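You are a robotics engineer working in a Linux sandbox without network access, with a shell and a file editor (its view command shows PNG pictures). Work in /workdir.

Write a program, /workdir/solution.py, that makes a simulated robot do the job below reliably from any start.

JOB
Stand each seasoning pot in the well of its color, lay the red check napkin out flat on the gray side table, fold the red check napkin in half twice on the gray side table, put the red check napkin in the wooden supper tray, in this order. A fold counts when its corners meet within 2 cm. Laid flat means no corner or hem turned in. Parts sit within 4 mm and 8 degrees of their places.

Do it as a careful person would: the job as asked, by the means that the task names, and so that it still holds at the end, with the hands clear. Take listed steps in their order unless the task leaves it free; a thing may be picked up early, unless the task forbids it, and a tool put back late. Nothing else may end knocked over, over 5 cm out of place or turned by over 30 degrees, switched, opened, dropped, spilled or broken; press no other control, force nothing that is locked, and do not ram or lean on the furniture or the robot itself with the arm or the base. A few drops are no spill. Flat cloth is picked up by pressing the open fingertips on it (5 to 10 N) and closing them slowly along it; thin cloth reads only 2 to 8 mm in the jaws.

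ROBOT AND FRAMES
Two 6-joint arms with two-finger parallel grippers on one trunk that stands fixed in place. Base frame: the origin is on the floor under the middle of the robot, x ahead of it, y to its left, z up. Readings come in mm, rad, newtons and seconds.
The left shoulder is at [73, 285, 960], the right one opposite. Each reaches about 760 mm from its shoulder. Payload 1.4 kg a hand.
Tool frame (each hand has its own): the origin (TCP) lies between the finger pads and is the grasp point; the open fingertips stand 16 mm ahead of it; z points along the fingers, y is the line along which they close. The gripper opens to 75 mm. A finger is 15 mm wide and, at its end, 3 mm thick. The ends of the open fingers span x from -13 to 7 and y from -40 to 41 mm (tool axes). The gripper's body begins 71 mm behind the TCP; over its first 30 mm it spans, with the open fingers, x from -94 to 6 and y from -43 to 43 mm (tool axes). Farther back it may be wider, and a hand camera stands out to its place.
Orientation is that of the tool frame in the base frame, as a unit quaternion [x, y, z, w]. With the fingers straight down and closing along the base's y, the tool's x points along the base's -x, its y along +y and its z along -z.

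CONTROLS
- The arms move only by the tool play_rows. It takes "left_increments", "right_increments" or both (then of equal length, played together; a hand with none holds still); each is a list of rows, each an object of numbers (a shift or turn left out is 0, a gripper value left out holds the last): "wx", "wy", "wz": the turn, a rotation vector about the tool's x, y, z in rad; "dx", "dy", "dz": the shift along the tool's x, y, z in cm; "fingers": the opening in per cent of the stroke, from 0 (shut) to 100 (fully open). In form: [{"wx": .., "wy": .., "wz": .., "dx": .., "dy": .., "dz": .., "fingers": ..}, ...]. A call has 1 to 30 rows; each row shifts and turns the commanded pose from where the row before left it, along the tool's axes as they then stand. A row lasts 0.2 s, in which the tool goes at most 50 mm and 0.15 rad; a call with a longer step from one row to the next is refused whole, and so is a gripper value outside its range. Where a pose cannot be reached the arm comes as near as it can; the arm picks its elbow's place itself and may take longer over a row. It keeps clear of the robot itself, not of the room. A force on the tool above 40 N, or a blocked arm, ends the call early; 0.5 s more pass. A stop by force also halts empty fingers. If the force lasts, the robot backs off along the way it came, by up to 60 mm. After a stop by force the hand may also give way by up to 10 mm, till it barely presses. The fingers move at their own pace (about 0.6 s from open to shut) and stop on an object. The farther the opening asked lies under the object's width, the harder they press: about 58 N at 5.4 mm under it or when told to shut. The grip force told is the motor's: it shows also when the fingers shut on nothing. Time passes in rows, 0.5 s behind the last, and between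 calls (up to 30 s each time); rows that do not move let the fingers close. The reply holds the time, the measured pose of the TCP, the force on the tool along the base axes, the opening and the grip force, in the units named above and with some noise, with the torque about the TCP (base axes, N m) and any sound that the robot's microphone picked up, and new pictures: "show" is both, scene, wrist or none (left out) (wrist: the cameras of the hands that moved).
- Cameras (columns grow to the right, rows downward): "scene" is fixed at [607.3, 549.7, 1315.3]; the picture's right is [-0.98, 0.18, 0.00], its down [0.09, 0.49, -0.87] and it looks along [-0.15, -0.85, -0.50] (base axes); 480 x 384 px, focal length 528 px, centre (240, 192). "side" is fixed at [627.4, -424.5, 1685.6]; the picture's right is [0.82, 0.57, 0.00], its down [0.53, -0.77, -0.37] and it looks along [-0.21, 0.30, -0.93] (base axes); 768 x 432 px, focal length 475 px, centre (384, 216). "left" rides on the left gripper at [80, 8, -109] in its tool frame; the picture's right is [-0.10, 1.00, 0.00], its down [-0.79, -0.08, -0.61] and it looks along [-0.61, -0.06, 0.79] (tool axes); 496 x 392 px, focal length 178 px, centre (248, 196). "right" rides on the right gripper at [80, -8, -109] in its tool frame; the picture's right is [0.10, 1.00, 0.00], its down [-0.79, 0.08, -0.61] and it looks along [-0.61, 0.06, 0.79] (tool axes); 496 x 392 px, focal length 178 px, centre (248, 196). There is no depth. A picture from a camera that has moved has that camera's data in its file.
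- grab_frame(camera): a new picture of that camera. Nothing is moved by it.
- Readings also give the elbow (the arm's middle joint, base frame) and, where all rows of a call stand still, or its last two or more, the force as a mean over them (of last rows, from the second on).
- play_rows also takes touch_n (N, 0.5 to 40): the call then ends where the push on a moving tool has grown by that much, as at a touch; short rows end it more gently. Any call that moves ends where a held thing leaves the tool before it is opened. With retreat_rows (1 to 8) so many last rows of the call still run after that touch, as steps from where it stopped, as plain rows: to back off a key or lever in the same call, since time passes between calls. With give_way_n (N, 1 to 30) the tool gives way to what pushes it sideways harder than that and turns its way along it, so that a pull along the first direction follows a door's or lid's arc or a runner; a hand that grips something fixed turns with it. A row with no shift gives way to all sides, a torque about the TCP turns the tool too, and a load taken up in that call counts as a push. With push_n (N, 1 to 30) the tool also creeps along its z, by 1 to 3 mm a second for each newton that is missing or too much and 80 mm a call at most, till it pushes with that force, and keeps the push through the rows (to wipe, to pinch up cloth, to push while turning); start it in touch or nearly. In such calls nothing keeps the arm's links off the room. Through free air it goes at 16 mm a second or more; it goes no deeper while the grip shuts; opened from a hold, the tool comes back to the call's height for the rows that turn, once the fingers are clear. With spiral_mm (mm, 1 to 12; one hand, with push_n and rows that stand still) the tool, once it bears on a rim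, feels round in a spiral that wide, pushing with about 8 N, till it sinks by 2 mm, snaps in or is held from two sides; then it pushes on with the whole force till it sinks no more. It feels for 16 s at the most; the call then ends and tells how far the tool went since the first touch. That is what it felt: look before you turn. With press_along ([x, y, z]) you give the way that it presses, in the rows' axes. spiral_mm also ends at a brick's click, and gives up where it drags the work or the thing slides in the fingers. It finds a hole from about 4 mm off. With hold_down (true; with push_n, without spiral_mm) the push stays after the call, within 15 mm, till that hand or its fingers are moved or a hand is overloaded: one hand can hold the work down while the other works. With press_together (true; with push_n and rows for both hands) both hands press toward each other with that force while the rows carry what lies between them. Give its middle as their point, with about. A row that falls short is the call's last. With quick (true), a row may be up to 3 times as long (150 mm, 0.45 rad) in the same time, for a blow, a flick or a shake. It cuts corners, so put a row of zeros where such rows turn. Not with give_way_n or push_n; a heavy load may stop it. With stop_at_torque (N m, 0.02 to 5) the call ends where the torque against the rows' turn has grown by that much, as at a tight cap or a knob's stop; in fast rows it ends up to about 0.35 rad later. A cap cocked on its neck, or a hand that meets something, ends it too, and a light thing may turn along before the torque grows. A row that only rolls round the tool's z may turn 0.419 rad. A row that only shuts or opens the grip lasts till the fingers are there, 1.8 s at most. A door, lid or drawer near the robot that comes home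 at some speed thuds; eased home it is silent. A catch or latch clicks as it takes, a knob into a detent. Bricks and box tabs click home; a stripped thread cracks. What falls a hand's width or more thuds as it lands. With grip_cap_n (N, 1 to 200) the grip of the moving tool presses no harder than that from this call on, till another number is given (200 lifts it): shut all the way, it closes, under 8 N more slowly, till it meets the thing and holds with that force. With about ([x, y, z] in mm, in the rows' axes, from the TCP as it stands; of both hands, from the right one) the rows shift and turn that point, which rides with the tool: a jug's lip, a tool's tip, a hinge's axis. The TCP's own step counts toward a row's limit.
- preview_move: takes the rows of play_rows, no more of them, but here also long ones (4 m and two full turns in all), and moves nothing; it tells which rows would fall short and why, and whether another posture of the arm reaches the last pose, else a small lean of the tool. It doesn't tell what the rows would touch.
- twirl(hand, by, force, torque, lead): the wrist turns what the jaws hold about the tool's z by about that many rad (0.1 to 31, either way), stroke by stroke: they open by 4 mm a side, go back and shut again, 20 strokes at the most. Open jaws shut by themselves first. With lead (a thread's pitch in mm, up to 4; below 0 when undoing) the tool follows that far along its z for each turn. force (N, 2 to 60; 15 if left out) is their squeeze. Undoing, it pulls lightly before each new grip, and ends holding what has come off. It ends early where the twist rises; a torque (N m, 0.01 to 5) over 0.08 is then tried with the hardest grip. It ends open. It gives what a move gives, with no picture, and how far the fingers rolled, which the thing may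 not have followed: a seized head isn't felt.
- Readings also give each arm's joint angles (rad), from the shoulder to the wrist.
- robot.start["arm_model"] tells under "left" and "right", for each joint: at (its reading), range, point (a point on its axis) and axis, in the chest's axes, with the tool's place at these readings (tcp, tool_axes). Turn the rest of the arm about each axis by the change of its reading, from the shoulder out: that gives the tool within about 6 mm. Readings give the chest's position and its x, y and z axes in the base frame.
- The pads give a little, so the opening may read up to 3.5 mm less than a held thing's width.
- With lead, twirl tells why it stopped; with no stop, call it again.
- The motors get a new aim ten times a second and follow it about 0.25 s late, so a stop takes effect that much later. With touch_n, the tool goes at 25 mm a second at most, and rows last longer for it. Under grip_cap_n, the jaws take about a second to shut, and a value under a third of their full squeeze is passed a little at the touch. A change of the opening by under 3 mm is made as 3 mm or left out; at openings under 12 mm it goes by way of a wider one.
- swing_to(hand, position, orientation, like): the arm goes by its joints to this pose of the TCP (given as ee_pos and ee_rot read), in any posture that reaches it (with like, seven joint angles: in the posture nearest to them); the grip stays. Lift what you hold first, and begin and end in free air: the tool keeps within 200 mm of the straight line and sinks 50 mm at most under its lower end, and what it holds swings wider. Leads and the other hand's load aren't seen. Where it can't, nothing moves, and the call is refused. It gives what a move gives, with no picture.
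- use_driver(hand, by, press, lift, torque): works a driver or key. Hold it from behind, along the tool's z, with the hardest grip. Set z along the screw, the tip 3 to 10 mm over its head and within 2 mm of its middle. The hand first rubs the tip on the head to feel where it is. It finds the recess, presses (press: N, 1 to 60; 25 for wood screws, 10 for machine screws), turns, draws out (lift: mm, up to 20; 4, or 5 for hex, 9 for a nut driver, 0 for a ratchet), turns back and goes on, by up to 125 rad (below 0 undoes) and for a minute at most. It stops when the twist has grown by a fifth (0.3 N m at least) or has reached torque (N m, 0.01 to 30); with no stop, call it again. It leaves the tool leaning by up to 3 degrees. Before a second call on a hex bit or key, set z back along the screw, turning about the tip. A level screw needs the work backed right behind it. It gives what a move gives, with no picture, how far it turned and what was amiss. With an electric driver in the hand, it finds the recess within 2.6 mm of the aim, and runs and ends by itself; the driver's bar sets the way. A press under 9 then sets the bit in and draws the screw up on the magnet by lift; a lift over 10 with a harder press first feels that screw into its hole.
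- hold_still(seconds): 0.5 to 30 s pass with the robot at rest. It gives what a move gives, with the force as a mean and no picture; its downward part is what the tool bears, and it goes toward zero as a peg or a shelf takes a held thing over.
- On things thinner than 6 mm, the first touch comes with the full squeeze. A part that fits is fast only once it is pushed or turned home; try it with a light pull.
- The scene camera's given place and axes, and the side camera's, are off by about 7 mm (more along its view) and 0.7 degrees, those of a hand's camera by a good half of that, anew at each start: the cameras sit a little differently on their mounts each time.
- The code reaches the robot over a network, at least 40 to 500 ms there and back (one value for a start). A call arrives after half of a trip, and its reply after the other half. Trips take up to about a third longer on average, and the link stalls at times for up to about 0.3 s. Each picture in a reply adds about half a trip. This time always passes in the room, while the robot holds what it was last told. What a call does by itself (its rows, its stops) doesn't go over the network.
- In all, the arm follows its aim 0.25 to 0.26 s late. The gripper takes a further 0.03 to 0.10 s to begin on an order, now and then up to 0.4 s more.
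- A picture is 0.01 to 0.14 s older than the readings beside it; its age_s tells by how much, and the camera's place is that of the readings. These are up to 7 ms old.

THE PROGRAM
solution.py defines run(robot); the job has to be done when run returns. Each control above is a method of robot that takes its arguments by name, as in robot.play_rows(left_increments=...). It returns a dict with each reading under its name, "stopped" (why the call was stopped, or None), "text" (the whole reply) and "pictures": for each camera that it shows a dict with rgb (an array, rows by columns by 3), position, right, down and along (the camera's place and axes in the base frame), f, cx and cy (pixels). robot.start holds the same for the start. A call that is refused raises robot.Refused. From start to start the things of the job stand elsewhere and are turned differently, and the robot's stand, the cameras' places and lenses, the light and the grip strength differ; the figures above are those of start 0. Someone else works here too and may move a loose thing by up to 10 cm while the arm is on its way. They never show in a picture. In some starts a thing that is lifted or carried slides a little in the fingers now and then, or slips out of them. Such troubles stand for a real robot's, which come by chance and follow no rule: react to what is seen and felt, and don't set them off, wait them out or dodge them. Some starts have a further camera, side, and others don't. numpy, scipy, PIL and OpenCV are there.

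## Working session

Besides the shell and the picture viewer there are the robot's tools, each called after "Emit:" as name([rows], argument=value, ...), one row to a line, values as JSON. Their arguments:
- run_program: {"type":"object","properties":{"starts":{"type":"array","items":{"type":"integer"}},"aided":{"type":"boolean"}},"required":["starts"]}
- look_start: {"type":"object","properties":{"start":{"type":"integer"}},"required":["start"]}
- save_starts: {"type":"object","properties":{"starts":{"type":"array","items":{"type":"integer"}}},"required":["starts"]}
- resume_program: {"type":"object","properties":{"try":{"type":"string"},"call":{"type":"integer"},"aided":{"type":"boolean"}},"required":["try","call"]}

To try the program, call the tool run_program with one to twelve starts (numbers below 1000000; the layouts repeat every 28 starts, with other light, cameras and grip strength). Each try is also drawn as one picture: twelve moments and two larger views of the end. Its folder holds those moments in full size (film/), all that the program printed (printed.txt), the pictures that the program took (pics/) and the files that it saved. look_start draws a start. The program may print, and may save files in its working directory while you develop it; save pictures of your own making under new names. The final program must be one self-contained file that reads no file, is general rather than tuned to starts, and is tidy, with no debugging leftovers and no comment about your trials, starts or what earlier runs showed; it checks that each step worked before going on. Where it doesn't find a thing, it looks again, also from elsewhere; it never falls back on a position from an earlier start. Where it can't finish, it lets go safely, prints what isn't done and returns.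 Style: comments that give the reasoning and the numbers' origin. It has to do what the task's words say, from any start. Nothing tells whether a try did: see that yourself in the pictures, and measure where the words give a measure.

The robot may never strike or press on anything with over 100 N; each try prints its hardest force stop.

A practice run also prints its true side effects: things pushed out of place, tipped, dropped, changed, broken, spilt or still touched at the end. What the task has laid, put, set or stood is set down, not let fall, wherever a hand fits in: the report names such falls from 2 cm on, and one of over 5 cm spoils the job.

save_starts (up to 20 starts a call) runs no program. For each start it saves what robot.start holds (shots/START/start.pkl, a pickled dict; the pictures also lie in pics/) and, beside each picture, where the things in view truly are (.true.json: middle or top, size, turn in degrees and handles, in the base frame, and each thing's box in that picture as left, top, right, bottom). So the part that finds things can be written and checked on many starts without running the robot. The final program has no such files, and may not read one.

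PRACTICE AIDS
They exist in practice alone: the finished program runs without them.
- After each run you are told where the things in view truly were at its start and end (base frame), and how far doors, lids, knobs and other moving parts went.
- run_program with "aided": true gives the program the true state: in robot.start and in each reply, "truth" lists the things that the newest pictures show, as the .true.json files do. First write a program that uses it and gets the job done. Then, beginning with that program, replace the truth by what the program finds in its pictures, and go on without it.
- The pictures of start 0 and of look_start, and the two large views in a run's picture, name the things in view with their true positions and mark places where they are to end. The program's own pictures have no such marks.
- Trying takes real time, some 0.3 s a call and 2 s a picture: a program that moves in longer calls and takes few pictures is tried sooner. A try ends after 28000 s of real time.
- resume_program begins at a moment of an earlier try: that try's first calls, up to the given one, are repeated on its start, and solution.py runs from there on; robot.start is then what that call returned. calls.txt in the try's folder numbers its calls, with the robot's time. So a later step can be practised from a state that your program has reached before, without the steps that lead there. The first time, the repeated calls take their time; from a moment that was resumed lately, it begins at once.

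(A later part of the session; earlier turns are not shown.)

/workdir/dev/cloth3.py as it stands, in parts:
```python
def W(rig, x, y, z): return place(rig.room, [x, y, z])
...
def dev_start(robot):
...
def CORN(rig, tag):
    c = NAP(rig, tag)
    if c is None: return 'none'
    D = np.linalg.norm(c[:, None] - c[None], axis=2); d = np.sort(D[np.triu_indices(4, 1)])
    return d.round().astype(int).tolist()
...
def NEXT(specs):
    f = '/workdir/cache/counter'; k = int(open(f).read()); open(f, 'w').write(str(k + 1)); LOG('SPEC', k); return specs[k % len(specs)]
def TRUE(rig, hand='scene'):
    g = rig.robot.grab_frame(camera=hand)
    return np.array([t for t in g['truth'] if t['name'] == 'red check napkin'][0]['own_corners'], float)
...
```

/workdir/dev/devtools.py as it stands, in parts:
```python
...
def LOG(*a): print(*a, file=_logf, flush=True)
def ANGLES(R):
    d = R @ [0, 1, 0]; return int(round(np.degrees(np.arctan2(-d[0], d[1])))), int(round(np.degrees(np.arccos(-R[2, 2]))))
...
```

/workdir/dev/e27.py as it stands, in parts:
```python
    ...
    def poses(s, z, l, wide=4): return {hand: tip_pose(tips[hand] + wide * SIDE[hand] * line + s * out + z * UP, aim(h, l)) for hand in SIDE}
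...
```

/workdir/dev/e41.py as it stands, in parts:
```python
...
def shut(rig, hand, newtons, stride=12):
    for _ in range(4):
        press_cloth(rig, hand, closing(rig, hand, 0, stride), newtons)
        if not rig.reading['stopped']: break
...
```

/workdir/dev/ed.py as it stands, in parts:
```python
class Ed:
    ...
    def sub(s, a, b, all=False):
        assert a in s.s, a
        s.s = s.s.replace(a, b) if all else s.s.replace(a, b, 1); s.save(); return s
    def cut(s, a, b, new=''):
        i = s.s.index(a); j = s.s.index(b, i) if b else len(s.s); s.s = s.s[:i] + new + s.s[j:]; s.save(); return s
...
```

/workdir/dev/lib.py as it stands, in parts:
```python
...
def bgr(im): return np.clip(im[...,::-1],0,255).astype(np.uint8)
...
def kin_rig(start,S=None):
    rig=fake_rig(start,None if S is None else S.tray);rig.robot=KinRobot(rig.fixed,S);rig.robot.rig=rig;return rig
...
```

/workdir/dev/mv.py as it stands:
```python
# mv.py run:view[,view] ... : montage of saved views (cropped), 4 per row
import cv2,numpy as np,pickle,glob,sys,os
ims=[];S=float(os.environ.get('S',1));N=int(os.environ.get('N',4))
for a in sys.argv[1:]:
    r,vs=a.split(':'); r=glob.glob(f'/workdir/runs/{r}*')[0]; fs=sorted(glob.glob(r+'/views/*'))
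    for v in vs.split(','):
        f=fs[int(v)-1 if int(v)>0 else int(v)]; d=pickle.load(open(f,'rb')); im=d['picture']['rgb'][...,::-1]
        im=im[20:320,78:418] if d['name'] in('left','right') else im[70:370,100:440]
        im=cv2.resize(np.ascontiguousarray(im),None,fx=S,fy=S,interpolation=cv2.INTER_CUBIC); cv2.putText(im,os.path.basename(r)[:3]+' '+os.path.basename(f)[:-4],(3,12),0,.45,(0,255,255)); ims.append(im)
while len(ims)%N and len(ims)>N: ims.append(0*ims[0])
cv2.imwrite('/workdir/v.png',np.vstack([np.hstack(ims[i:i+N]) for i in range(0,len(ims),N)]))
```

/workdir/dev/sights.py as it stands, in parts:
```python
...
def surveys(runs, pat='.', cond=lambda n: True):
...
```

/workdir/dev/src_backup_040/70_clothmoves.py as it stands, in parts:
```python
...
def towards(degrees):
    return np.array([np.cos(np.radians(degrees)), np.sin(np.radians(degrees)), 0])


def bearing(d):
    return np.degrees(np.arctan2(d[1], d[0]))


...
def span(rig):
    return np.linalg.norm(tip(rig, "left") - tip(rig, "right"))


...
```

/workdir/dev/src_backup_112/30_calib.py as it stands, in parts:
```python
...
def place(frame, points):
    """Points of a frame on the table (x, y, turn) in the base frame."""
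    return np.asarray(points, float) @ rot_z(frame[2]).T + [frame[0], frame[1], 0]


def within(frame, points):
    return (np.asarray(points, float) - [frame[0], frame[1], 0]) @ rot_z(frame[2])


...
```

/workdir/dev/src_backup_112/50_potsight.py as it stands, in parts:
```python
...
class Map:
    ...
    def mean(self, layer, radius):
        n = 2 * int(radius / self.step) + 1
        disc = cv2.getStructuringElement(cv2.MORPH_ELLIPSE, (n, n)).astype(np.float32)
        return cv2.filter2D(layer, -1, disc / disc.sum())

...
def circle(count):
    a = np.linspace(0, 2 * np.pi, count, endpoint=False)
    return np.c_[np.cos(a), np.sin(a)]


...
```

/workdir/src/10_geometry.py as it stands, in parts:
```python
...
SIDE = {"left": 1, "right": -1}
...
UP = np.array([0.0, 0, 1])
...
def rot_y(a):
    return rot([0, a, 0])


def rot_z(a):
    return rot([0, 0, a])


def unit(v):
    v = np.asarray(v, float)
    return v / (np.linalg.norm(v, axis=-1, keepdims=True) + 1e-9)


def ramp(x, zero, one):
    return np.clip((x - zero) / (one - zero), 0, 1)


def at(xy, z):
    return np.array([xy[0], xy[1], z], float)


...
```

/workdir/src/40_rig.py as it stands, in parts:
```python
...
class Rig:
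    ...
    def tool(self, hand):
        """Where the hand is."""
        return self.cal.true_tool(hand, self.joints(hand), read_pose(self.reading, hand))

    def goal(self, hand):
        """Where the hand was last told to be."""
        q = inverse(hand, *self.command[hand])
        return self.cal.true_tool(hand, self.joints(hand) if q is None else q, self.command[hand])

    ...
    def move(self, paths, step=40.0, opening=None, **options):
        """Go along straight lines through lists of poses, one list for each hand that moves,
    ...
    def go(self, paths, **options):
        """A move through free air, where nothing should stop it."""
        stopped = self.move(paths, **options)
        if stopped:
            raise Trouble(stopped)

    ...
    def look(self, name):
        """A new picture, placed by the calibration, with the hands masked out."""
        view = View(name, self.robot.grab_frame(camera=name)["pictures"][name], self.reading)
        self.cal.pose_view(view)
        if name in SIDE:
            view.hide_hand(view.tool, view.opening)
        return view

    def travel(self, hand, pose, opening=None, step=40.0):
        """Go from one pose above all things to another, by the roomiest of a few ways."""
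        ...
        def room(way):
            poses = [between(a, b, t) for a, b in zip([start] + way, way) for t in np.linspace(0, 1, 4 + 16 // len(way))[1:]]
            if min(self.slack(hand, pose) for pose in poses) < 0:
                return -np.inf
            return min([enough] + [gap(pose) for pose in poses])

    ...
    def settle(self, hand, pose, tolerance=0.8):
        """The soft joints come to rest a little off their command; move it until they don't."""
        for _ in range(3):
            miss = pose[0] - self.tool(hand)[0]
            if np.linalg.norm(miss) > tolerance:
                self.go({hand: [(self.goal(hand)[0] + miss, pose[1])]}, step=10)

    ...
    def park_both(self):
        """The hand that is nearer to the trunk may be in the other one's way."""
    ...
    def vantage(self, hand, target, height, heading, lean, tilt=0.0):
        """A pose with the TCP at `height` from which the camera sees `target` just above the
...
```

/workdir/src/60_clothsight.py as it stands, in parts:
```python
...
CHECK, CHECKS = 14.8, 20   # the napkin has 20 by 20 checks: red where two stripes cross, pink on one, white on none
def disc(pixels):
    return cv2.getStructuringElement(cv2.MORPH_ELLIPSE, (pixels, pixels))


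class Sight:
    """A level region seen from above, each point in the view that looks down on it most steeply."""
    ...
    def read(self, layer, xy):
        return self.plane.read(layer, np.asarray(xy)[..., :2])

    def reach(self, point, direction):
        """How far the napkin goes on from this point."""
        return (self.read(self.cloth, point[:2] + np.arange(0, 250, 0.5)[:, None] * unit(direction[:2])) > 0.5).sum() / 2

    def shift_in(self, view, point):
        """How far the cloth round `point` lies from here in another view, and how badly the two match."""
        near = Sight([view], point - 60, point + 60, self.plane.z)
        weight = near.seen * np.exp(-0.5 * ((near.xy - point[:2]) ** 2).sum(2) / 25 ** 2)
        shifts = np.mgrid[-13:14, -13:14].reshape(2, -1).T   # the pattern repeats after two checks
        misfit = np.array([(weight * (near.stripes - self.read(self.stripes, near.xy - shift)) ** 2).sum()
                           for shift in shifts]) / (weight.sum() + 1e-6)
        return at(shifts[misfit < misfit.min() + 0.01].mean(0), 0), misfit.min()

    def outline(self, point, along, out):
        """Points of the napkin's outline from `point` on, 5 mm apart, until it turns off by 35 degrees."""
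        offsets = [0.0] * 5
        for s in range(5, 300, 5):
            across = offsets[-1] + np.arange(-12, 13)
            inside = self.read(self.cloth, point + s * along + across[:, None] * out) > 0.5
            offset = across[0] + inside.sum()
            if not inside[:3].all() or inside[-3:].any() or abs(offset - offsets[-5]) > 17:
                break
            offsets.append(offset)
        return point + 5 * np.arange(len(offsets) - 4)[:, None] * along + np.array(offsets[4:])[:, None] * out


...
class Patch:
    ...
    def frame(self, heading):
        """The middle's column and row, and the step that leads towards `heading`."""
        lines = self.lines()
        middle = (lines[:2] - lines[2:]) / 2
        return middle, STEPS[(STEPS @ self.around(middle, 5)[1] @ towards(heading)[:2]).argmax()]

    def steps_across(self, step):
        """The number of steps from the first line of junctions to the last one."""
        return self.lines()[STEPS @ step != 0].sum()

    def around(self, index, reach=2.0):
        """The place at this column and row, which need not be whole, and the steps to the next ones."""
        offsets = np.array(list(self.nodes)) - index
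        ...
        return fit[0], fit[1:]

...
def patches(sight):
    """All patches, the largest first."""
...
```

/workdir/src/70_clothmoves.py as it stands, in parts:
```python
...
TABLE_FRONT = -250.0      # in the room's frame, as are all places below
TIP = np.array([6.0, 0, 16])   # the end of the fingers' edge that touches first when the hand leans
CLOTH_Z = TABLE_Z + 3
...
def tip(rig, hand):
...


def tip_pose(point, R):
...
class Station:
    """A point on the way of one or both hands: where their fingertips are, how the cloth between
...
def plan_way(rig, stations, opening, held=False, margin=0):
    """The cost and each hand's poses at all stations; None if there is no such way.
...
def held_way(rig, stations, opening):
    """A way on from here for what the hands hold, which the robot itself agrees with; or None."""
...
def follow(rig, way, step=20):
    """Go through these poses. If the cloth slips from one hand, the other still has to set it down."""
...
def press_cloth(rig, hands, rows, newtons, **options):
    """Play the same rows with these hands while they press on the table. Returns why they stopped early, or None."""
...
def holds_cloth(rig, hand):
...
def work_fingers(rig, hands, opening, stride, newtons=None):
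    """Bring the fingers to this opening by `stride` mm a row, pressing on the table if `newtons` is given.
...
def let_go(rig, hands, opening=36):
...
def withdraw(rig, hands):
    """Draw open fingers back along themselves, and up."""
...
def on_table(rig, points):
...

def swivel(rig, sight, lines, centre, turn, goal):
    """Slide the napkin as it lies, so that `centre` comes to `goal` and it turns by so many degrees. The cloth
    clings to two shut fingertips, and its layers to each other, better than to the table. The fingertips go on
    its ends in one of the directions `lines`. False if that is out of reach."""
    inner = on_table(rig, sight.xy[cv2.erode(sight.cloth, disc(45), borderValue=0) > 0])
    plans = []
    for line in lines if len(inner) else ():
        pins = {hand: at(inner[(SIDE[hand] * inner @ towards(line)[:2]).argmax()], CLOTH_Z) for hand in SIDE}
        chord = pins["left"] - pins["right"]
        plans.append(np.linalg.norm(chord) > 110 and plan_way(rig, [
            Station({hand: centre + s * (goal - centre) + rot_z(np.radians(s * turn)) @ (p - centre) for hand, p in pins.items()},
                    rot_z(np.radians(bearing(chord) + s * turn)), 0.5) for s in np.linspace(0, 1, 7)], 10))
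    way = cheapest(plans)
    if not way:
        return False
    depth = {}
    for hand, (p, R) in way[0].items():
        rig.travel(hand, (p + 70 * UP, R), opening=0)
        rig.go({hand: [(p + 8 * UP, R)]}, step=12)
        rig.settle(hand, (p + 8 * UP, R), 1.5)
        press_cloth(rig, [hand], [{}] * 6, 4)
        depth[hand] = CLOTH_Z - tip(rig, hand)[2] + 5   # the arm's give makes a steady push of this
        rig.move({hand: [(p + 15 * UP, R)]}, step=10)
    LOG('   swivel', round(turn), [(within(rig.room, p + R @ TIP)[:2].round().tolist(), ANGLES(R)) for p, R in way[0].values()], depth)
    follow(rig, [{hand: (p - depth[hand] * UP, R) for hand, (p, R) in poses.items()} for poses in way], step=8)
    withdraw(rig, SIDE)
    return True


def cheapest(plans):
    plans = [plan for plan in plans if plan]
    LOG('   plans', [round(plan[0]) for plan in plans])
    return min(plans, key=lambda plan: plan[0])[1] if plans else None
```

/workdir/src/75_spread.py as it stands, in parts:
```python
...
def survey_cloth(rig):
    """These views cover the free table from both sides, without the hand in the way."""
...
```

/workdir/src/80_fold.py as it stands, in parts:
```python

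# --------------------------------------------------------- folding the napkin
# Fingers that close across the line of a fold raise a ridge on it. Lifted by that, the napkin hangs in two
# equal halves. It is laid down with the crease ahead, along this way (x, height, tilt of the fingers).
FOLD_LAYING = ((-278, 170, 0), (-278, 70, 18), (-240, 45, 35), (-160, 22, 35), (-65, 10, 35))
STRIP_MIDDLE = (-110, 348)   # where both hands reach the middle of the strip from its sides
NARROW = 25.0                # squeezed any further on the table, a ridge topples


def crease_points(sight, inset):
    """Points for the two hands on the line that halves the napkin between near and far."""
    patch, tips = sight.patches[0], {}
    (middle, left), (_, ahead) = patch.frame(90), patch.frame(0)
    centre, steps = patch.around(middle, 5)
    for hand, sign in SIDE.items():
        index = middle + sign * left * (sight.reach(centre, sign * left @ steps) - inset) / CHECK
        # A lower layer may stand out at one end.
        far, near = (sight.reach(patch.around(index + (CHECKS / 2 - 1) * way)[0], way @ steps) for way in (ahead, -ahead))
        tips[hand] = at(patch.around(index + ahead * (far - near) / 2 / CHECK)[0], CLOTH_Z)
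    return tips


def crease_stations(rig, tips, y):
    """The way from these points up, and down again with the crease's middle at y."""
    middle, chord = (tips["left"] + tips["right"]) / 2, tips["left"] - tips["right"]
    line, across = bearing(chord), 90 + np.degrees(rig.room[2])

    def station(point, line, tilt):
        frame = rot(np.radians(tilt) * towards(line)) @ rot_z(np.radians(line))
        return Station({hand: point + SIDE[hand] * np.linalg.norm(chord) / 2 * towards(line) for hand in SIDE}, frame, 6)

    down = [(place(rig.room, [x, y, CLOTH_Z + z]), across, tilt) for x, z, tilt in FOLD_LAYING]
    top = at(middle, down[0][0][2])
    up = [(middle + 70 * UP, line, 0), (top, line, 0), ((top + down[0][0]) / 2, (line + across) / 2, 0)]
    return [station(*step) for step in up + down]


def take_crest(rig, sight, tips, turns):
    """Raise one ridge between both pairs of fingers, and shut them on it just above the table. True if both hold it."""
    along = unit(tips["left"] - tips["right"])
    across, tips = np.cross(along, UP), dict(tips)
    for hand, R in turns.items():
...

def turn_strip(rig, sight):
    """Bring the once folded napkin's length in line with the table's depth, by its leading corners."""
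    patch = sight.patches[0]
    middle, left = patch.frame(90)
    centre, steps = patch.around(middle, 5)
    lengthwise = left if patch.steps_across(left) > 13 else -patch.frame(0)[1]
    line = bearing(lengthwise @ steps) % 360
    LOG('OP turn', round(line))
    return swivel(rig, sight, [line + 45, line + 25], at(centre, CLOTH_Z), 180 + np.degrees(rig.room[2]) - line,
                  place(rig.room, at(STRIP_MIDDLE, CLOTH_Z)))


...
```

```bash
cd /workdir; mkdir -p dev/src_backup_115; cp src/*.py dev/src_backup_115/; cat dev/ed.py; python3 - <<'E'
s=open('src/80_fold.py').read()
tail=s[s.index('def turn_strip'):]
head='''

# --------------------------------------------------------- folding the napkin
# A pinch would leave the end that is carried over curled. So that end is slid over the table's edge,
# where the fingers can take it by its faces.
OVERHANG = 22.0
BITE = 17.0               # of cloth between the pads
SCOOP_OPENING = 70.0
# The ways of the fingertips (x, height, tilt of the fingers towards the robot). Going up, they draw the
# far end within reach. Going down, x counts from that end, and the last stretch is steep, so that
# the lower half is not dragged along.
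FOLD_RISE = ((-256, 60, -15), (-260, 158, -5), (-232, 138, 0))
FOLD_DESCENT = ((-85, 92, 15), (-40, 52, 28), (-BITE - 5, 26, 35), (-BITE, 6, 35))
FAR_END = -88.0


class Sheet:
    """The flat or once folded napkin as a rectangle: its middle, and the directions ahead and to the left."""

    def __init__(self, sight):
        patch = sight.patches[0]
        (middle, left), (_, ahead) = patch.frame(90), patch.frame(0)
        centre, steps = patch.around(middle, 5)
        self.sight, self.ahead, self.left = sight, unit(at(ahead @ steps, 0)), unit(at(left @ steps, 0))
        self.middle, self.half = at(centre, CLOTH_Z), {}
        for name, way, aside in (("length", self.ahead, self.left), ("width", self.left, self.ahead)):
            ends = [np.median([sight.reach(self.middle + s * aside, sign * way) for s in range(-45, 46, 9)]) for sign in (1, -1)]
            self.middle, self.half[name] = self.middle + (ends[0] - ends[1]) / 2 * way, np.mean(ends)

    def abreast(self, depth, inset):
        """A point for each hand, this deep in from the near end and this far from its side."""
        return {hand: self.middle - (self.half["length"] - depth) * self.ahead + sign * (self.half["width"] - inset) * self.left
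                for hand, sign in SIDE.items()}

    def near_end(self, inset):
        return {hand: point - np.median([self.sight.reach(point + s * self.left, -self.ahead) for s in range(-12, 13, 4)]) * self.ahead
                for hand, point in self.abreast(40, inset).items()}


def slide_to_edge(rig, sheet, y):
    centre = sheet.middle - sheet.half["length"] * sheet.ahead
    way = slide_way(rig, sheet.abreast(65, 22), centre, np.degrees(rig.room[2]) - bearing(sheet.ahead),
                    place(rig.room, [TABLE_FRONT - OVERHANG, y, CLOTH_Z]))
    LOG('OP slide', within(rig.room, centre), bearing(sheet.ahead), y, way and way[0])
    return way and slide(rig, way[1])


def abreast(rig, points, tilt, care):
    return Station(points, rot_z(rig.room[2]) @ rot_y(np.radians(tilt)) @ rot_z(np.pi / 2), care)


def carrying(rig, origins, way):
    """Stations along this way, which counts from each hand's origin on the table."""
    return [abreast(rig, {hand: at(p, CLOTH_Z + z) + x * towards(np.degrees(rig.room[2])) for hand, p in origins.items()},
                    tilt, 2 + 4 * ramp(z, 60, 20)) for x, z, tilt in way]


def on_line(rig, points, x):
    return {hand: place(rig.room, [x, within(rig.room, p)[1], CLOTH_Z]) for hand, p in points.items()}


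def scoop_point(rig, edge, tilt, x, z, opening):
    """The point between the fingertips when the outer one is at this x and z from the cloth's edge."""
    t = np.radians(-tilt)
    return edge + rot_z(rig.room[2]) @ [x + opening / 2 * np.cos(t), 0, z + opening / 2 * np.sin(t)]


def plan_fold(rig, edges):
    """The cost, the tilt and the orientations for the scoop. The trunk may leave room for little tilt only."""
    rest = carrying(rig, on_line(rig, edges, 0), FOLD_RISE) + carrying(rig, on_line(rig, edges, FAR_END), FOLD_DESCENT)
    for tilt in (-28, -21, -15, -10):
        ends = [abreast(rig, {hand: scoop_point(rig, p, tilt, x, z, opening) for hand, p in edges.items()}, tilt, 1000)
                for x, z, opening in ((3, -15, SCOOP_OPENING), (17, 3, 0))]
        plan = plan_way(rig, ends + rest, 40)
        if plan and plan[0] < 300:
            return plan[0] + 3 * (tilt + 28), tilt, {hand: R for hand, (_, R) in plan[1][0].items()}
    return None


def scoop(rig, sight, edges, tilt, turns):
    """Pass the outer fingers under the overhanging end, lift it on them and shut. True if both hands hold it."""
    ahead, edges, error = towards(np.degrees(rig.room[2])), dict(edges), dict.fromkeys(SIDE, 0)
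    low = -min(17, SCOOP_OPENING * np.sin(np.radians(-tilt)) - 1)
    first = -5 + low * np.tan(np.radians(tilt))

    def pose(hand, x, z, opening=SCOOP_OPENING):
        return tip_pose(scoop_point(rig, edges[hand], tilt, x, z, opening) + error[hand], turns[hand])

    for hand in SIDE:
        rig.travel(hand, pose(hand, first - 4, 50), opening=SCOOP_OPENING)
        shift, misfit = sight.shift_in(rig.look(hand), edges[hand] + 45 * ahead)
        LOG('   close', hand, shift[:2], round(misfit, 2))
        edges[hand] = edges[hand] + (misfit < 0.25) * shift
        rig.go({hand: [pose(hand, first - 4, 8), pose(hand, first - 3, low)]}, step=10)
        rig.settle(hand, pose(hand, first, low), 1.2)
        error[hand] = rig.goal(hand)[0] - pose(hand, first, low)[0]
    DEBUG_SYM(rig, 'low')
    rig.move({hand: [pose(hand, first + 10, low), pose(hand, first + 17, 5)] for hand in SIDE}, step=5)
    DEBUG_SYM(rig, 'up')
    for opening in (45, 25, 10, 0):
        rig.move({hand: [pose(hand, first + 17, 5, opening)] for hand in SIDE}, step=5, opening=opening)
    work_fingers(rig, SIDE, 0, 5)
    DEBUG_SYM(rig, 'shut')
    return all(holds_cloth(rig, hand) for hand in SIDE)


def far_end(rig):
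    """Where each hand has to go to meet the far end. Each looks for itself, which cancels most of its errors."""
    tips = {hand: tip(rig, hand) for hand in SIDE}
    y, half = within(rig.room, sum(tips.values()) / 2)[1], span(rig) / 2
    ahead, left = towards(np.degrees(rig.room[2])), towards(np.degrees(rig.room[2]) + 90)
    ends, sides = {}, []
    for hand, sign in SIDE.items():
        point = place(rig.room, [FAR_END - 45, y + sign * (half - 15), CLOTH_Z])
        sight = Sight([rig.look(hand)], point - 110, point + 110, CLOTH_Z - 1)
        ends[hand] = FAR_END - 45 + np.median([sight.reach(point + s * left, ahead) for s in range(-14, 15, 4)])
        sides.append(sign * np.median([sight.reach(point + (ends[hand] - FAR_END + s) * ahead, sign * left) for s in range(5, 35, 4)]))
    LOG('   far', ends, sides, y + np.mean(sides))
    return {hand: place(rig.room, [ends[hand], y + np.mean(sides) + sign * half, CLOTH_Z]) for hand, sign in SIDE.items()}


def fold(rig, sheet, inset):
    """Carry the near end over to the far one."""
    edges = sheet.near_end(inset)
    plan = plan_fold(rig, edges)
    LOG('OP fold', [within(rig.room, p)[:2].round().tolist() for p in edges.values()], sheet.half, plan and (round(plan[0]), plan[1], [ANGLES(R) for R in plan[2].values()]))
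    if not plan:
        return False
    way = scoop(rig, sheet.sight, edges, *plan[1:])
    tips = {hand: tip(rig, hand) for hand in SIDE}
    way = way and held_way(rig, carrying(rig, on_line(rig, tips, 0), FOLD_RISE) + carrying(rig, on_line(rig, tips, FAR_END), FOLD_DESCENT), 20)
    if not way:
        LOG('OP undo')
        let_go(rig, SIDE, 30)
        return False
    follow(rig, way[:len(FOLD_RISE)], step=12)
    DEBUG_SYM(rig, 'apex')
    ends = far_end(rig)
    way = held_way(rig, carrying(rig, ends, FOLD_DESCENT), 20) or way[len(FOLD_RISE):]
    follow(rig, way[:-1], step=10)
    DEBUG_SYM(rig, 'over')
    errors = {hand: way[-2][hand][0] - rig.tool(hand)[0] for hand in SIDE}
    LOG('   errors', errors, [ANGLES(R) for p, R in way[-1].values()])
    follow(rig, [{hand: (p + errors[hand], R) for hand, (p, R) in way[-1].items()}], step=6)
    DEBUG_SYM(rig, 'down')
    let_go(rig, SIDE, 14)
    return True


'''
open('src/80_fold.py','w').write(head+tail.replace('def turn_strip','STRIP_MIDDLE = (-110, 340)\n\n\ndef turn_strip'))
s=open('src/70_clothmoves.py').read()
a=s.index('def swivel'); b=s.index('def cheapest')
new='''def slide_way(rig, pins, centre, turn, goal):
    """The plan for sliding the napkin by these points, so that `centre` comes to `goal` and it turns by so many degrees."""
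    line = bearing(pins["left"] - pins["right"])
    return plan_way(rig, [
        Station({hand: centre + s * (goal - centre) + rot_z(np.radians(s * turn)) @ (p - centre) for hand, p in pins.items()},
                rot_z(np.radians(line + s * turn)), 0.5) for s in np.linspace(0, 1, 3 + int(abs(turn) / 20))], 10)


def slide(rig, way):
    """The cloth clings to two shut fingertips, and its layers to each other, better than to the table."""
    depth = {}
    for hand, (p, R) in way[0].items():
        rig.travel(hand, (p + 70 * UP, R), opening=0)
        rig.go({hand: [(p + 8 * UP, R)]}, step=12)
        rig.settle(hand, (p + 8 * UP, R), 1.5)
        press_cloth(rig, [hand], [{}] * 6, 4)
        depth[hand] = CLOTH_Z - tip(rig, hand)[2] + 5   # the arm's give makes a steady push of this
        rig.move({hand: [(p + 15 * UP, R)]}, step=10)
    LOG('   slide', [(within(rig.room, p + R @ TIP)[:2].round().tolist(), ANGLES(R)) for p, R in way[0].values()], depth)
    follow(rig, [{hand: (p - depth[hand] * UP, R) for hand, (p, R) in poses.items()} for poses in way], step=8)
    LOG('   lag', [(way[-1][hand][0] - rig.tool(hand)[0]) for hand in SIDE])
    withdraw(rig, SIDE)
    return True


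def swivel(rig, sight, lines, centre, turn, goal):
    """Slide the napkin by its ends in one of the directions `lines`. False if that is out of reach."""
    inner = on_table(rig, sight.xy[cv2.erode(sight.cloth, disc(45), borderValue=0) > 0])
    pairs = [{hand: at(inner[(SIDE[hand] * inner @ towards(line)[:2]).argmax()], CLOTH_Z) for hand in SIDE}
             for line in lines if len(inner)]
    way = cheapest(slide_way(rig, pins, centre, turn, goal) for pins in pairs if np.linalg.norm(pins["left"] - pins["right"]) > 110)
    return way and slide(rig, way)


'''
open('src/70_clothmoves.py','w').write(s[:a]+new+s[b:])
E
cat > dev/e53.py <<'E'
def DEBUG_SYM(rig, tag):
    c = within(rig.room, TRUE(rig) + [3, 0, 0]) - [0, 0, 740]
    LOG('  ', tag, 'w', rig.opening('left'), rig.opening('right'), 'tips', *[within(rig.room, tip(rig, h)) - [0, 0, 740] for h in SIDE], c.round().astype(int).tolist())
    if tag in ('up', 'shut', 'down'): rig.look('left'); rig.look('right')
    if tag in ('apex', 'over'): rig.look('scene')
def run(robot):
    rig = dev_start(robot); sp = NEXT(eval(open('/workdir/cache/specs').read()))
    for k in range(4):
        sight = survey_cloth(rig); CORN(rig, 'op'); sheet = Sheet(sight); inset = 22
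        x = [within(rig.room, p)[0] for p in sheet.near_end(inset).values()]; LOG('x', x)
        if max(x) > -264 or min(x) < -285: slide_to_edge(rig, sheet, 340)
        elif fold(rig, sheet, inset): break
    rig.park_both(); rig.travel('right', rig.vantage('right', W(rig, -120, 330, 740), 900, 5, 0), opening=75); rig.look('right')
    print(sp, CORN(rig, 'done'))
E
python3 dev/build.py dev/devtools.py dev/cloth3.py dev/e53.py; cat dev/t54.py | head -30
```

```text
class Ed:
    def __init__(s, f): s.f = '/workdir/src/' + f; s.s = open(s.f).read()
    def sub(s, a, b, all=False):
        assert a in s.s, a
        s.s = s.s.replace(a, b) if all else s.s.replace(a, b, 1); s.save(); return s
    def cut(s, a, b, new=''):
        i = s.s.index(a); j = s.s.index(b, i) if b else len(s.s); s.s = s.s[:i] + new + s.s[j:]; s.save(); return s
    def save(s): open(s.f, 'w').write(s.s)
from sights import *
import time
import builtins
def LOGP(*a): print(*a)
import lib; lib.LOG=LOGP
want=sys.argv[1:]
for w in want:
    r,op=w.split(':')
    for tag,S,nn in surveys([r],op+'$'):
        print('==',tag,nn['lies_open'],lies_flat(S)); st=int(r.split('start')[1])
        rig=kin_rig(st,S); t=time.time()
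        if lies_flat(S): fold(rig,S,30,320)
        elif op=='fold1': turn_strip(rig,S)
        elif op=='before': fold(rig,S,20,335)
        elif op=='laid': to_tray(rig,S)
        else: Spreader(rig).step(S)
        print('   time',round(time.time()-t,1),'calls',rig.robot.n)
```

Emit:
resume_program(try="083_start108", call=370, aided=true)

```text
start 108: the program ran to its end; ended at 815 s after 106 calls; force stops 0; side effects: none; picture: runs/116_start108/film.png
truly, at the start (base frame, mm): white seasoning pot middle [388.0, -359.0, 768.0], turned -174.0 degrees; black seasoning pot middle [417.0, -159.0, 768.0], turned 23.0 degrees; red seasoning pot middle [397.0, -442.0, 768.0], turned -106.0 degrees; green seasoning pot middle [351.0, -240.0, 768.0], turned 18.0 degrees; red check napkin middle [528.0, 26.0, 759.0], its own corners [[471.0, 19.0, 745.0], [530.0, -49.0, 741.0], [580.0, -23.0, 745.0], [505.0, 168.0, 742.0]], 23% lying open; gray side table top [535.0, 115.0, 740.0], turned -90.0 degrees; wooden supper tray top [607.0, -330.0, 745.0], turned -90.0 degrees; wooden supper tray middle [580.0, -330.0, 752.0], turned -90.0 degrees; piston ring middle [470.0, 220.0, 744.0], turned -90.0 degrees; hand wheel middle [397.0, 335.0, 747.0], turned -90.0 degrees; roll of ground lamb middle [560.0, 217.0, 777.0], turned -90.0 degrees; piston middle [475.0, 305.0, 757.0], turned -90.0 degrees; small ceramic coaster middle [560.0, 217.0, 743.0], turned 0.0 degrees; stuffer barrel middle [560.0, 299.0, 782.0], turned -90.0 degrees; stuffing nozzle middle [400.0, 432.0, 750.0], turned 0.0 degrees
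truly, at the end (base frame, mm): white seasoning pot middle [469.0, -249.0, 774.0], turned 171.0 degrees; black seasoning pot middle [469.0, -302.0, 774.0], turned 23.0 degrees; red seasoning pot middle [470.0, -356.0, 774.0], turned -31.0 degrees; green seasoning pot middle [470.0, -411.0, 774.0], turned 18.0 degrees; red check napkin middle [453.0, 12.0, 743.0], its own corners [[313.0, -56.0, 734.0], [595.0, -54.0, 741.0], [598.0, -60.0, 741.0], [305.0, -57.0, 740.0]], 49% lying open; gray side table top [535.0, 115.0, 740.0], turned -90.0 degrees; wooden supper tray top [607.0, -330.0, 745.0], turned -90.0 degrees; piston ring middle [470.0, 220.0, 744.0], turned -90.0 degrees; roll of ground lamb middle [560.0, 217.0, 777.0], turned -90.0 degrees; small ceramic coaster middle [560.0, 217.0, 743.0], turned 0.0 degrees; hand wheel middle [397.0, 335.0, 747.0], turned -90.0 degrees; stuffing nozzle middle [400.0, 432.0, 750.0], turned 0.0 degrees; piston middle [475.0, 305.0, 757.0], turned -90.0 degrees; stuffer barrel middle [560.0, 299.0, 782.0], turned -90.0 degrees; spindle middle [405.0, 540.0, 784.0], turned 0.0 degrees; spindle holder middle [405.0, 540.0, 755.0], turned -90.0 degrees
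{'lean': 8, 'y': 330, 'D': 25, 'tilt': -25, 'gap': 5, 's': 14, 'push': 5, 'on': 8, 'up': 7, 'short': 16} [7, 10, 282, 285, 290, 293]
```

```bash
cd /workdir; cut -c1-220 runs/116_start108/log.txt; ls runs/116_start108/views | wc -l
```

```text
CLOTH
SPEC 1
NAP op view 4 [[-219, 259, 741], [62, 264, 741], [66, 258, 741], [-222, 256, 745]] 0.48 756.0 sides [6, 281, 7, 288] t 618.9 real 15 call 0
x [np.float64(-206.75167297370334), np.float64(-202.86659603685234)]
OP slide [-204.3  328.3  743. ] 1.2379386833774364 340 4.95847124299386
   slide [([-139.0, 382.0], (-81, 25)), ([-140.0, 277.0], (-58, 30))] {'left': np.float64(8.820579793317279), 'right': np.float64(3.4528071665198468)}
   lag [array([-10.4,   8.3,   4. ]), array([-7.4, -3.2, -1.4])]
NAP op view 8 [[-271, 267, 734], [12, 275, 741], [16, 269, 741], [-279, 267, 739]] 0.49 755.0 sides [9, 283, 7, 295] t 671.2 real 62 call 0
x [np.float64(-262.5886647148352), np.float64(-261.8397724878746)]
OP slide [-262.7  338.2  743. ] 0.7509995012702971 340 8.035109430814023
   slide [([-198.0, 389.0], (-90, 28)), ([-198.0, 288.0], (-43, 30))] {'left': np.float64(9.942310099975884), 'right': np.float64(3.479876428659395)}
   lag [array([-8.3,  3.1,  4.8]), array([-7.5, -2.9, -1.4])]
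NAP op view 12 [[-271, 270, 734], [11, 275, 741], [15, 269, 741], [-278, 270, 741]] 0.49 756.0 sides [10, 282, 7, 293] t 723.1 real 104 call 0
x [np.float64(-262.42366245296466), np.float64(-261.687958277076)]
OP slide [-261.6  343.7  743. ] -0.3477066314693586 340 8.03552832409539
   slide [([-196.0, 394.0], (-90, 28)), ([-197.0, 292.0], (-43, 30))] {'left': np.float64(9.86027713713861), 'right': np.float64(3.388126774530633)}
   lag [array([-9. ,  2.2,  4.2]), array([-8. , -6. , -1.2])]
NAP op view 16 [[-271, 272, 734], [10, 276, 741], [13, 270, 741], [-279, 272, 740]] 0.49 755.0 sides [10, 281, 7, 292] t 774.4 real 145 call 0
x [np.float64(-261.3546820694203), np.float64(-261.2155315796994)]
OP slide [-261.5  344.2  743. ] -0.2030393528977699 340 8.035252339044742
   slide [([-196.0, 394.0], (-90, 28)), ([-197.0, 293.0], (-43, 30))] {'left': np.float64(9.986923642544639), 'right': np.float64(3.395924649717813)}
   lag [array([-8.8,  1. ,  4.6]), array([-8.1, -5.8, -1.1])]
NAP done view 17 [[-272, 274, 734], [10, 276, 741], [13, 270, 741], [-280, 273, 740]] 0.49 755.0 sides [10, 282, 7, 293] t 814.5 real 181 call 0
17
```

```bash
cd /workdir; cat dev/sights.py; cat > dev/t56.py <<'E'
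from sights import *
ims=[]
for tag,S,nn in list(surveys([sys.argv[1]],sys.argv[2]))[:int(sys.argv[3])]:
    im=bgr(S.rgb*1.2).copy(); k=2; im=cv2.resize(im,None,fx=k,fy=k,interpolation=cv2.INTER_LINEAR)
    m=cv2.resize(S.cloth,None,fx=k,fy=k,interpolation=cv2.INTER_NEAREST).astype(np.uint8)
    cv2.drawContours(im,cv2.findContours(m,cv2.RETR_EXTERNAL,cv2.CHAIN_APPROX_NONE)[0],-1,(0,255,0),1)
    px=lambda p: tuple(int(v) for v in (np.array(np.unravel_index(np.linalg.norm(S.xy-np.array(p)[:2],axis=2).argmin(),S.cloth.shape))[::-1]*k))
    for c in nn['own_corners']: cv2.circle(im,px(np.array(c)+[3,0,0]),3,(255,255,0),-1)
    for p,_ in S.patches[0].nodes.values(): cv2.circle(im,px(p),1,(255,0,0),-1)
    ims.append(im)
cv2.imwrite('/workdir/v.png',np.hstack(ims))
E
cd dev; python3 t56.py 116_start108 op 2
```

```text
# sights(runs, pattern): yields (tag, Sight, truth, tray) of logged surveys
from lib import *
import os
def surveys(runs, pat='.', cond=lambda n: True):
    for d in sum([sorted(glob.glob(f'/workdir/runs/{r}*')) for r in runs], []):
        if not os.path.exists(d + '/log.txt'): continue
        for l in open(d + '/log.txt'):
            m = re.match(r'NAP (\S+) view (\d+)', l)
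            if not m or not re.search(pat, m.group(1)): continue
            n = int(m.group(2)); fs = [g for k in range(n - 3, n + 1) for g in glob.glob(f'{d}/views/{k:03d}_[rl]*.pkl')]
            if len(fs) < 4 or 'left' not in fs[0] or any('left' in f for f in fs[1:]): continue
            last = load_view(fs[-1]); nn = last.truth.get('red check napkin')
            if not nn or not cond(nn): continue
            vs = [load_view(f) for f in fs[:-1]] + [last]; t = last.d['tray']
            S = Sight(vs, place(t, [-290, 100, 0]), place(t, [WALLS[0], 520, 0]), CLOTH_Z - 1); S.tray = t; S.views = vs
            yield os.path.basename(d).replace('_start', '_') + ' ' + m.group(1), S, nn
```

View /workdir/v.png

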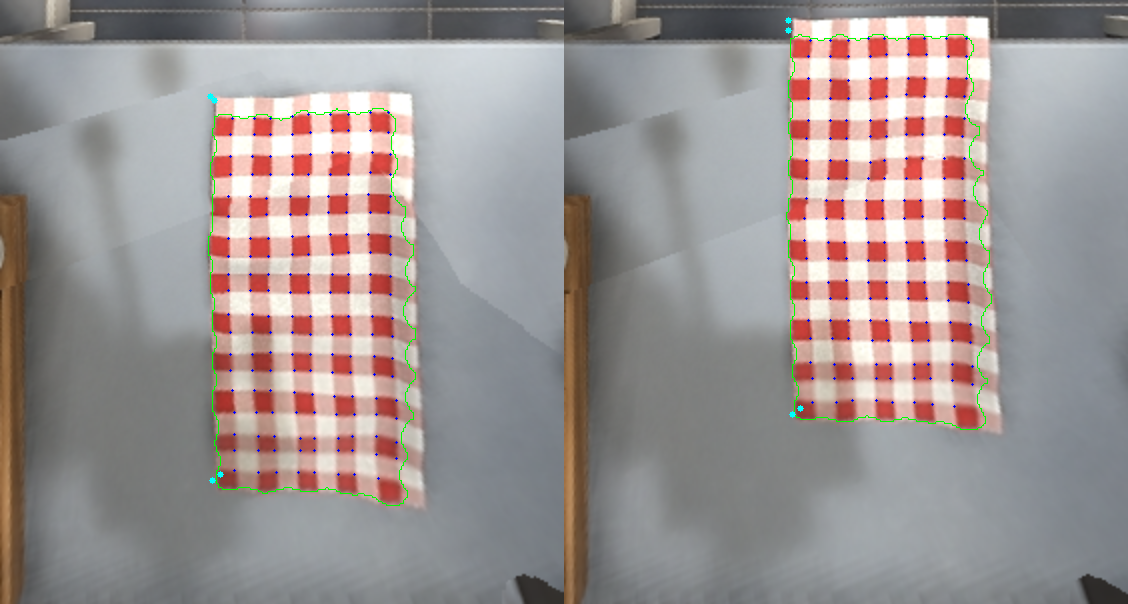

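```bash
cd /workdir; python3 - <<'E'
import sys; sys.path.insert(0,'dev')
from ed import Ed
e=Ed('80_fold.py')
e.cut('class Sheet:','def slide_to_edge','''class Sheet:
    """The upper layer of the flat or once folded napkin, when it lies lengthwise to the robot."""

    def __init__(self, sight):
        self.sight, self.patch = sight, sight.patches[0]
        (self.middle, self.left), (_, self.ahead) = self.patch.frame(90), self.patch.frame(0)
        self.half_width = self.patch.steps_across(self.left) / 2 + 1
        self.heading = bearing(self.ahead @ self.patch.around(self.middle, 5)[1])

    def abreast(self, depth, inset):
        """A point for each hand, this deep in from the near end and this far from its side."""
        return {hand: at(self.patch.around(self.middle + (depth / CHECK - CHECKS / 2) * self.ahead
                                           + sign * (self.half_width - inset / CHECK) * self.left)[0], CLOTH_Z)
                for hand, sign in SIDE.items()}


''')
e.sub('''    centre = sheet.middle - sheet.half["length"] * sheet.ahead
''','''    centre = sum(sheet.abreast(0, 40).values()) / 2
''').sub('np.degrees(rig.room[2]) - bearing(sheet.ahead)','np.degrees(rig.room[2]) - sheet.heading').sub('bearing(sheet.ahead), y','sheet.heading, y')
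e.cut('def far_end','def fold','''def far_end(rig, sheet, inset):
    """Where each hand has to go to meet the far end. Each looks for itself, which cancels most of its errors."""
    ends, tips = sheet.abreast(CHECK * CHECKS, inset), on_line(rig, {hand: tip(rig, hand) for hand in SIDE}, FAR_END)
    for hand in SIDE:
        shift, misfit = sheet.sight.shift_in(rig.look(hand), ends[hand], tips[hand] - ends[hand], 28)
        LOG('   far', hand, within(rig.room, ends[hand] + shift), misfit)
        ends[hand] = ends[hand] + shift if misfit < 0.2 else tips[hand]
    # The hands keep their distance.
    aside = np.mean([within(rig.room, ends[hand])[1] - within(rig.room, tips[hand])[1] for hand in SIDE])
    return {hand: place(rig.room, [within(rig.room, ends[hand])[0], within(rig.room, tips[hand])[1] + aside, CLOTH_Z]) for hand in SIDE}


''')
e.sub('sheet.near_end(inset)','sheet.abreast(0, inset)').sub('far_end(rig)','far_end(rig, sheet, inset)').sub('sheet.half, plan','sheet.half_width, plan')
e=Ed('60_clothsight.py')
e.cut('    def shift_in','    def outline','''    def shift_in(self, view, point, guess=np.zeros(3), most=13):
        """How far the cloth round `point` lies from here in another view, and how badly the two match.
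        The pattern repeats after two checks, so only at a corner can it be sought more than one check from the `guess`."""
        near = Sight([view], point + guess - 60, point + guess + 60, self.plane.z)
        weight = near.seen * np.exp(-0.5 * ((near.xy - (point + guess)[:2]) ** 2).sum(2) / 25 ** 2)
        shifts = guess[:2] + np.mgrid[-most:most + 1, -most:most + 1].reshape(2, -1).T
        misfit = np.array([(weight * (near.stripes - self.read(self.stripes, near.xy - shift)) ** 2).sum()
                           for shift in shifts]) / (weight.sum() + 1e-6)
        return at(shifts[misfit < misfit.min() + 0.01].mean(0), 0), misfit.min()

''')
e=Ed('70_clothmoves.py')
e.sub('''    LOG('   lag',''','''    # The soft arms lag behind under the table's friction.
    for _ in range(2):
        follow(rig, [{hand: (rig.goal(hand)[0] + at(p - rig.tool(hand)[0], 0), R) for hand, (p, R) in way[-1].items()}], step=5)
    LOG('   lag',''')
E
sed -i 's/sheet.near_end(inset)/sheet.abreast(0, inset)/; s/range(4):/range(3):/' dev/e53.py
cat > dev/t57.py <<'E'
from sights import *
import lib,time
lib.LOG=print
for tag,S,nn in list(surveys([sys.argv[1]],sys.argv[2]))[:int(sys.argv[3])]:
    rig=kin_rig(int(sys.argv[1].split('start')[1]),S); t=time.time(); sheet=Sheet(S); print(tag,[within(rig.room,p) for p in sheet.abreast(0,22).values()])
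    fold(rig,sheet,22) if within(rig.room,sheet.abreast(0,22)['left'])[0]<-262 else slide_to_edge(rig,sheet,340)
    print(time.time()-t)
E
cd dev; python3 t57.py 116_start108 op 2; cd ..; python3 dev/build.py dev/devtools.py dev/cloth3.py dev/e53.py
```

```text
116_108 op [array([-218.15,  383.61,  743.  ]), array([-214.35,  281.82,  743.  ])]
OP slide [-215.99  332.38  743.  ] 1.2379386833774362 340 8.342802160344329
   slide [([-152.0, 384.0], (-89, 20, 0)), ([-152.0, 279.0], (-42, 30, 30))] {'left': np.float64(-2.9792797998713922), 'right': np.float64(-3.0026105615303322)}
   lag [array([ 0.03, -0.02, -2.92]), array([ 0.01,  0.  , -3.01])]
0.5020287036895752
116_108 op [array([-274.16,  393.87,  743.  ]), array([-273.08,  291.9 ,  743.  ])]
OP fold [[-274.0, 394.0], [-273.0, 292.0]] 5.0 (40, -28, [(-90, 39, 28), (90, 51, -28)])
   close left [0. 0.] 0.0
   close right [0. 0.] 0.0
   far left [-59.99 395.28 743.  ] 0.10532891505958467
   far right [-62.26 304.24 743.  ] 0.10395344488585267
   errors {'left': array([ 0.03, -0.01,  0.02]), 'right': array([ 0.01,  0.  , -0.01])} [(-80, 38, -22), (84, 46, 14)]
2.4035017490386963
```

Emit:
resume_program(try="083_start108", call=370, aided=true)

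```text
start 108: the program ran to its end; ended at 743 s after 88 calls; force stops 0; side effects: none; picture: runs/117_start108/film.png
truly, at the start (base frame, mm): white seasoning pot middle [388.0, -359.0, 768.0], turned -174.0 degrees; black seasoning pot middle [417.0, -159.0, 768.0], turned 23.0 degrees; red seasoning pot middle [397.0, -442.0, 768.0], turned -106.0 degrees; green seasoning pot middle [351.0, -240.0, 768.0], turned 18.0 degrees; red check napkin middle [528.0, 26.0, 759.0], its own corners [[471.0, 19.0, 745.0], [530.0, -49.0, 741.0], [580.0, -23.0, 745.0], [505.0, 168.0, 742.0]], 23% lying open; gray side table top [535.0, 115.0, 740.0], turned -90.0 degrees; wooden supper tray top [607.0, -330.0, 745.0], turned -90.0 degrees; wooden supper tray middle [580.0, -330.0, 752.0], turned -90.0 degrees; piston ring middle [470.0, 220.0, 744.0], turned -90.0 degrees; hand wheel middle [397.0, 335.0, 747.0], turned -90.0 degrees; roll of ground lamb middle [560.0, 217.0, 777.0], turned -90.0 degrees; piston middle [475.0, 305.0, 757.0], turned -90.0 degrees; small ceramic coaster middle [560.0, 217.0, 743.0], turned 0.0 degrees; stuffer barrel middle [560.0, 299.0, 782.0], turned -90.0 degrees; stuffing nozzle middle [400.0, 432.0, 750.0], turned 0.0 degrees
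truly, at the end (base frame, mm): white seasoning pot middle [469.0, -249.0, 774.0], turned 171.0 degrees; black seasoning pot middle [469.0, -302.0, 774.0], turned 23.0 degrees; red seasoning pot middle [470.0, -356.0, 774.0], turned -31.0 degrees; green seasoning pot middle [470.0, -411.0, 774.0], turned 18.0 degrees; red check napkin middle [438.0, 24.0, 745.0], its own corners [[506.0, -46.0, 750.0], [487.0, -43.0, 740.0], [489.0, -48.0, 741.0], [525.0, -45.0, 741.0]], 28% lying open; gray side table top [535.0, 115.0, 740.0], turned -90.0 degrees; wooden supper tray top [607.0, -330.0, 745.0], turned -90.0 degrees; piston ring middle [470.0, 220.0, 744.0], turned -90.0 degrees; roll of ground lamb middle [560.0, 217.0, 777.0], turned -90.0 degrees; small ceramic coaster middle [560.0, 217.0, 743.0], turned 0.0 degrees; hand wheel middle [397.0, 335.0, 747.0], turned -90.0 degrees; stuffing nozzle middle [400.0, 432.0, 750.0], turned 0.0 degrees; piston middle [475.0, 305.0, 757.0], turned -90.0 degrees; stuffer barrel middle [560.0, 299.0, 782.0], turned -90.0 degrees; spindle middle [405.0, 540.0, 784.0], turned 0.0 degrees; spindle holder middle [405.0, 540.0, 755.0], turned -90.0 degrees
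{'lean': 8, 'y': 330, 'D': 25, 'tilt': -25, 'gap': 5, 's': 14, 'push': 5, 'on': 8, 'up': 7, 'short': 16} [5, 19, 21, 22, 36, 38]
```

```bash
cd /workdir; cut -c1-220 runs/117_start108/log.txt; ls runs/117_start108/views | tr '\n' ' '
```

```text
CLOTH
SPEC 2
NAP op view 4 [[-219, 259, 741], [62, 264, 741], [66, 258, 741], [-222, 256, 745]] 0.48 756.0 sides [6, 281, 7, 288] t 618.8 real 15 call 0
x [np.float64(-217.8845029460804), np.float64(-214.02094795390028)]
OP slide [-215.7  332.3  743. ] 1.1629177400266575 340 8.488135645140988
   slide [([-152.0, 384.0], (-89, 20)), ([-151.0, 279.0], (-42, 30))] {'left': np.float64(9.046289558631429), 'right': np.float64(3.548122111911084)}
   lag [array([-0.4,  0.8,  3.6]), array([ 1. , -0.2, -1.1])]
NAP op view 8 [[-271, 265, 736], [11, 278, 741], [15, 272, 741], [-277, 264, 743]] 0.49 755.0 sides [9, 282, 7, 292] t 676.2 real 70 call 0
x [np.float64(-275.1452176453125), np.float64(-271.41261483314287)]
OP fold [[-275.0, 392.0], [-271.0, 289.0]] 5.0 (40, -28, [(-90, 39), (90, 51)])
   close left [ 2.5 -7. ] 0.15
   close right [-2.5  4. ] 0.09
   low w 70.0 70.0 tips [-237.3  385.9    1.4] [-239.3  292.9    1.7] [[-266, 267, -4], [16, 278, 1], [20, 272, 1], [-271, 266, -1]]
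   up w 70.0 70.0 tips [-219.8  386.6   22.5] [-223.2  292.7   23. ] [[-257, 266, 15], [16, 278, 1], [20, 272, 1], [-256, 266, 21]]
   shut w 2.4 2.3 tips [-248.8  383.8    8.1] [-252.8  293.     8.5] [[-258, 269, 26], [13, 286, 1], [17, 281, 1], [-262, 269, 35]]
   apex w 2.4 2.3 tips [-231.9  384.7  141.7] [-230.9  293.5  140.3] [[-231, 272, 158], [-94, 291, 1], [-91, 285, 1], [-232, 272, 168]]
   far left [-84.6 409.7 743. ] 0.06104528204028236
   far right [-89.4 315.  743. ] 0.021568613835787655
   over w 2.3 2.3 tips [-105.8  408.4   29.7] [-109.4  317.    29.8] [[-106, 293, 44], [-94, 289, 1], [-91, 284, 1], [-102, 291, 52]]
   errors {'left': array([-0.7, -0.3, -0.8]), 'right': array([-1.8, -0.2, -0.8])} [(-80, 38), (84, 46)]
   down w 2.4 2.3 tips [-103.2  404.7   11.9] [-107.9  319.3   11.9] [[-103, 296, 29], [-93, 289, 1], [-90, 283, 2], [-99, 295, 37]]
NAP done view 21 [[-79, 284, 750], [-98, 287, 740], [-96, 282, 741], [-60, 285, 741]] 0.28 762.0 sides [21, 22, 5, 36] t 742.6 real 196 call 0
001_left.pkl 002_right.pkl 003_right.pkl 004_right.pkl 005_left.pkl 006_right.pkl 007_right.pkl 008_right.pkl 009_left.pkl 010_right.pkl 011_left.pkl 012_right.pkl 013_left.pkl 014_right.pkl 015_scene.pkl 016_left.pkl 017_right.pkl 018_scene.pkl 019_left.pkl 020_right.pkl 021_right.pkl 
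```

```bash
cd /workdir; S=1.1 N=4 python3 dev/mv.py 117:12,13,14,15,18,19,20,21
```

```text
(no output)
```

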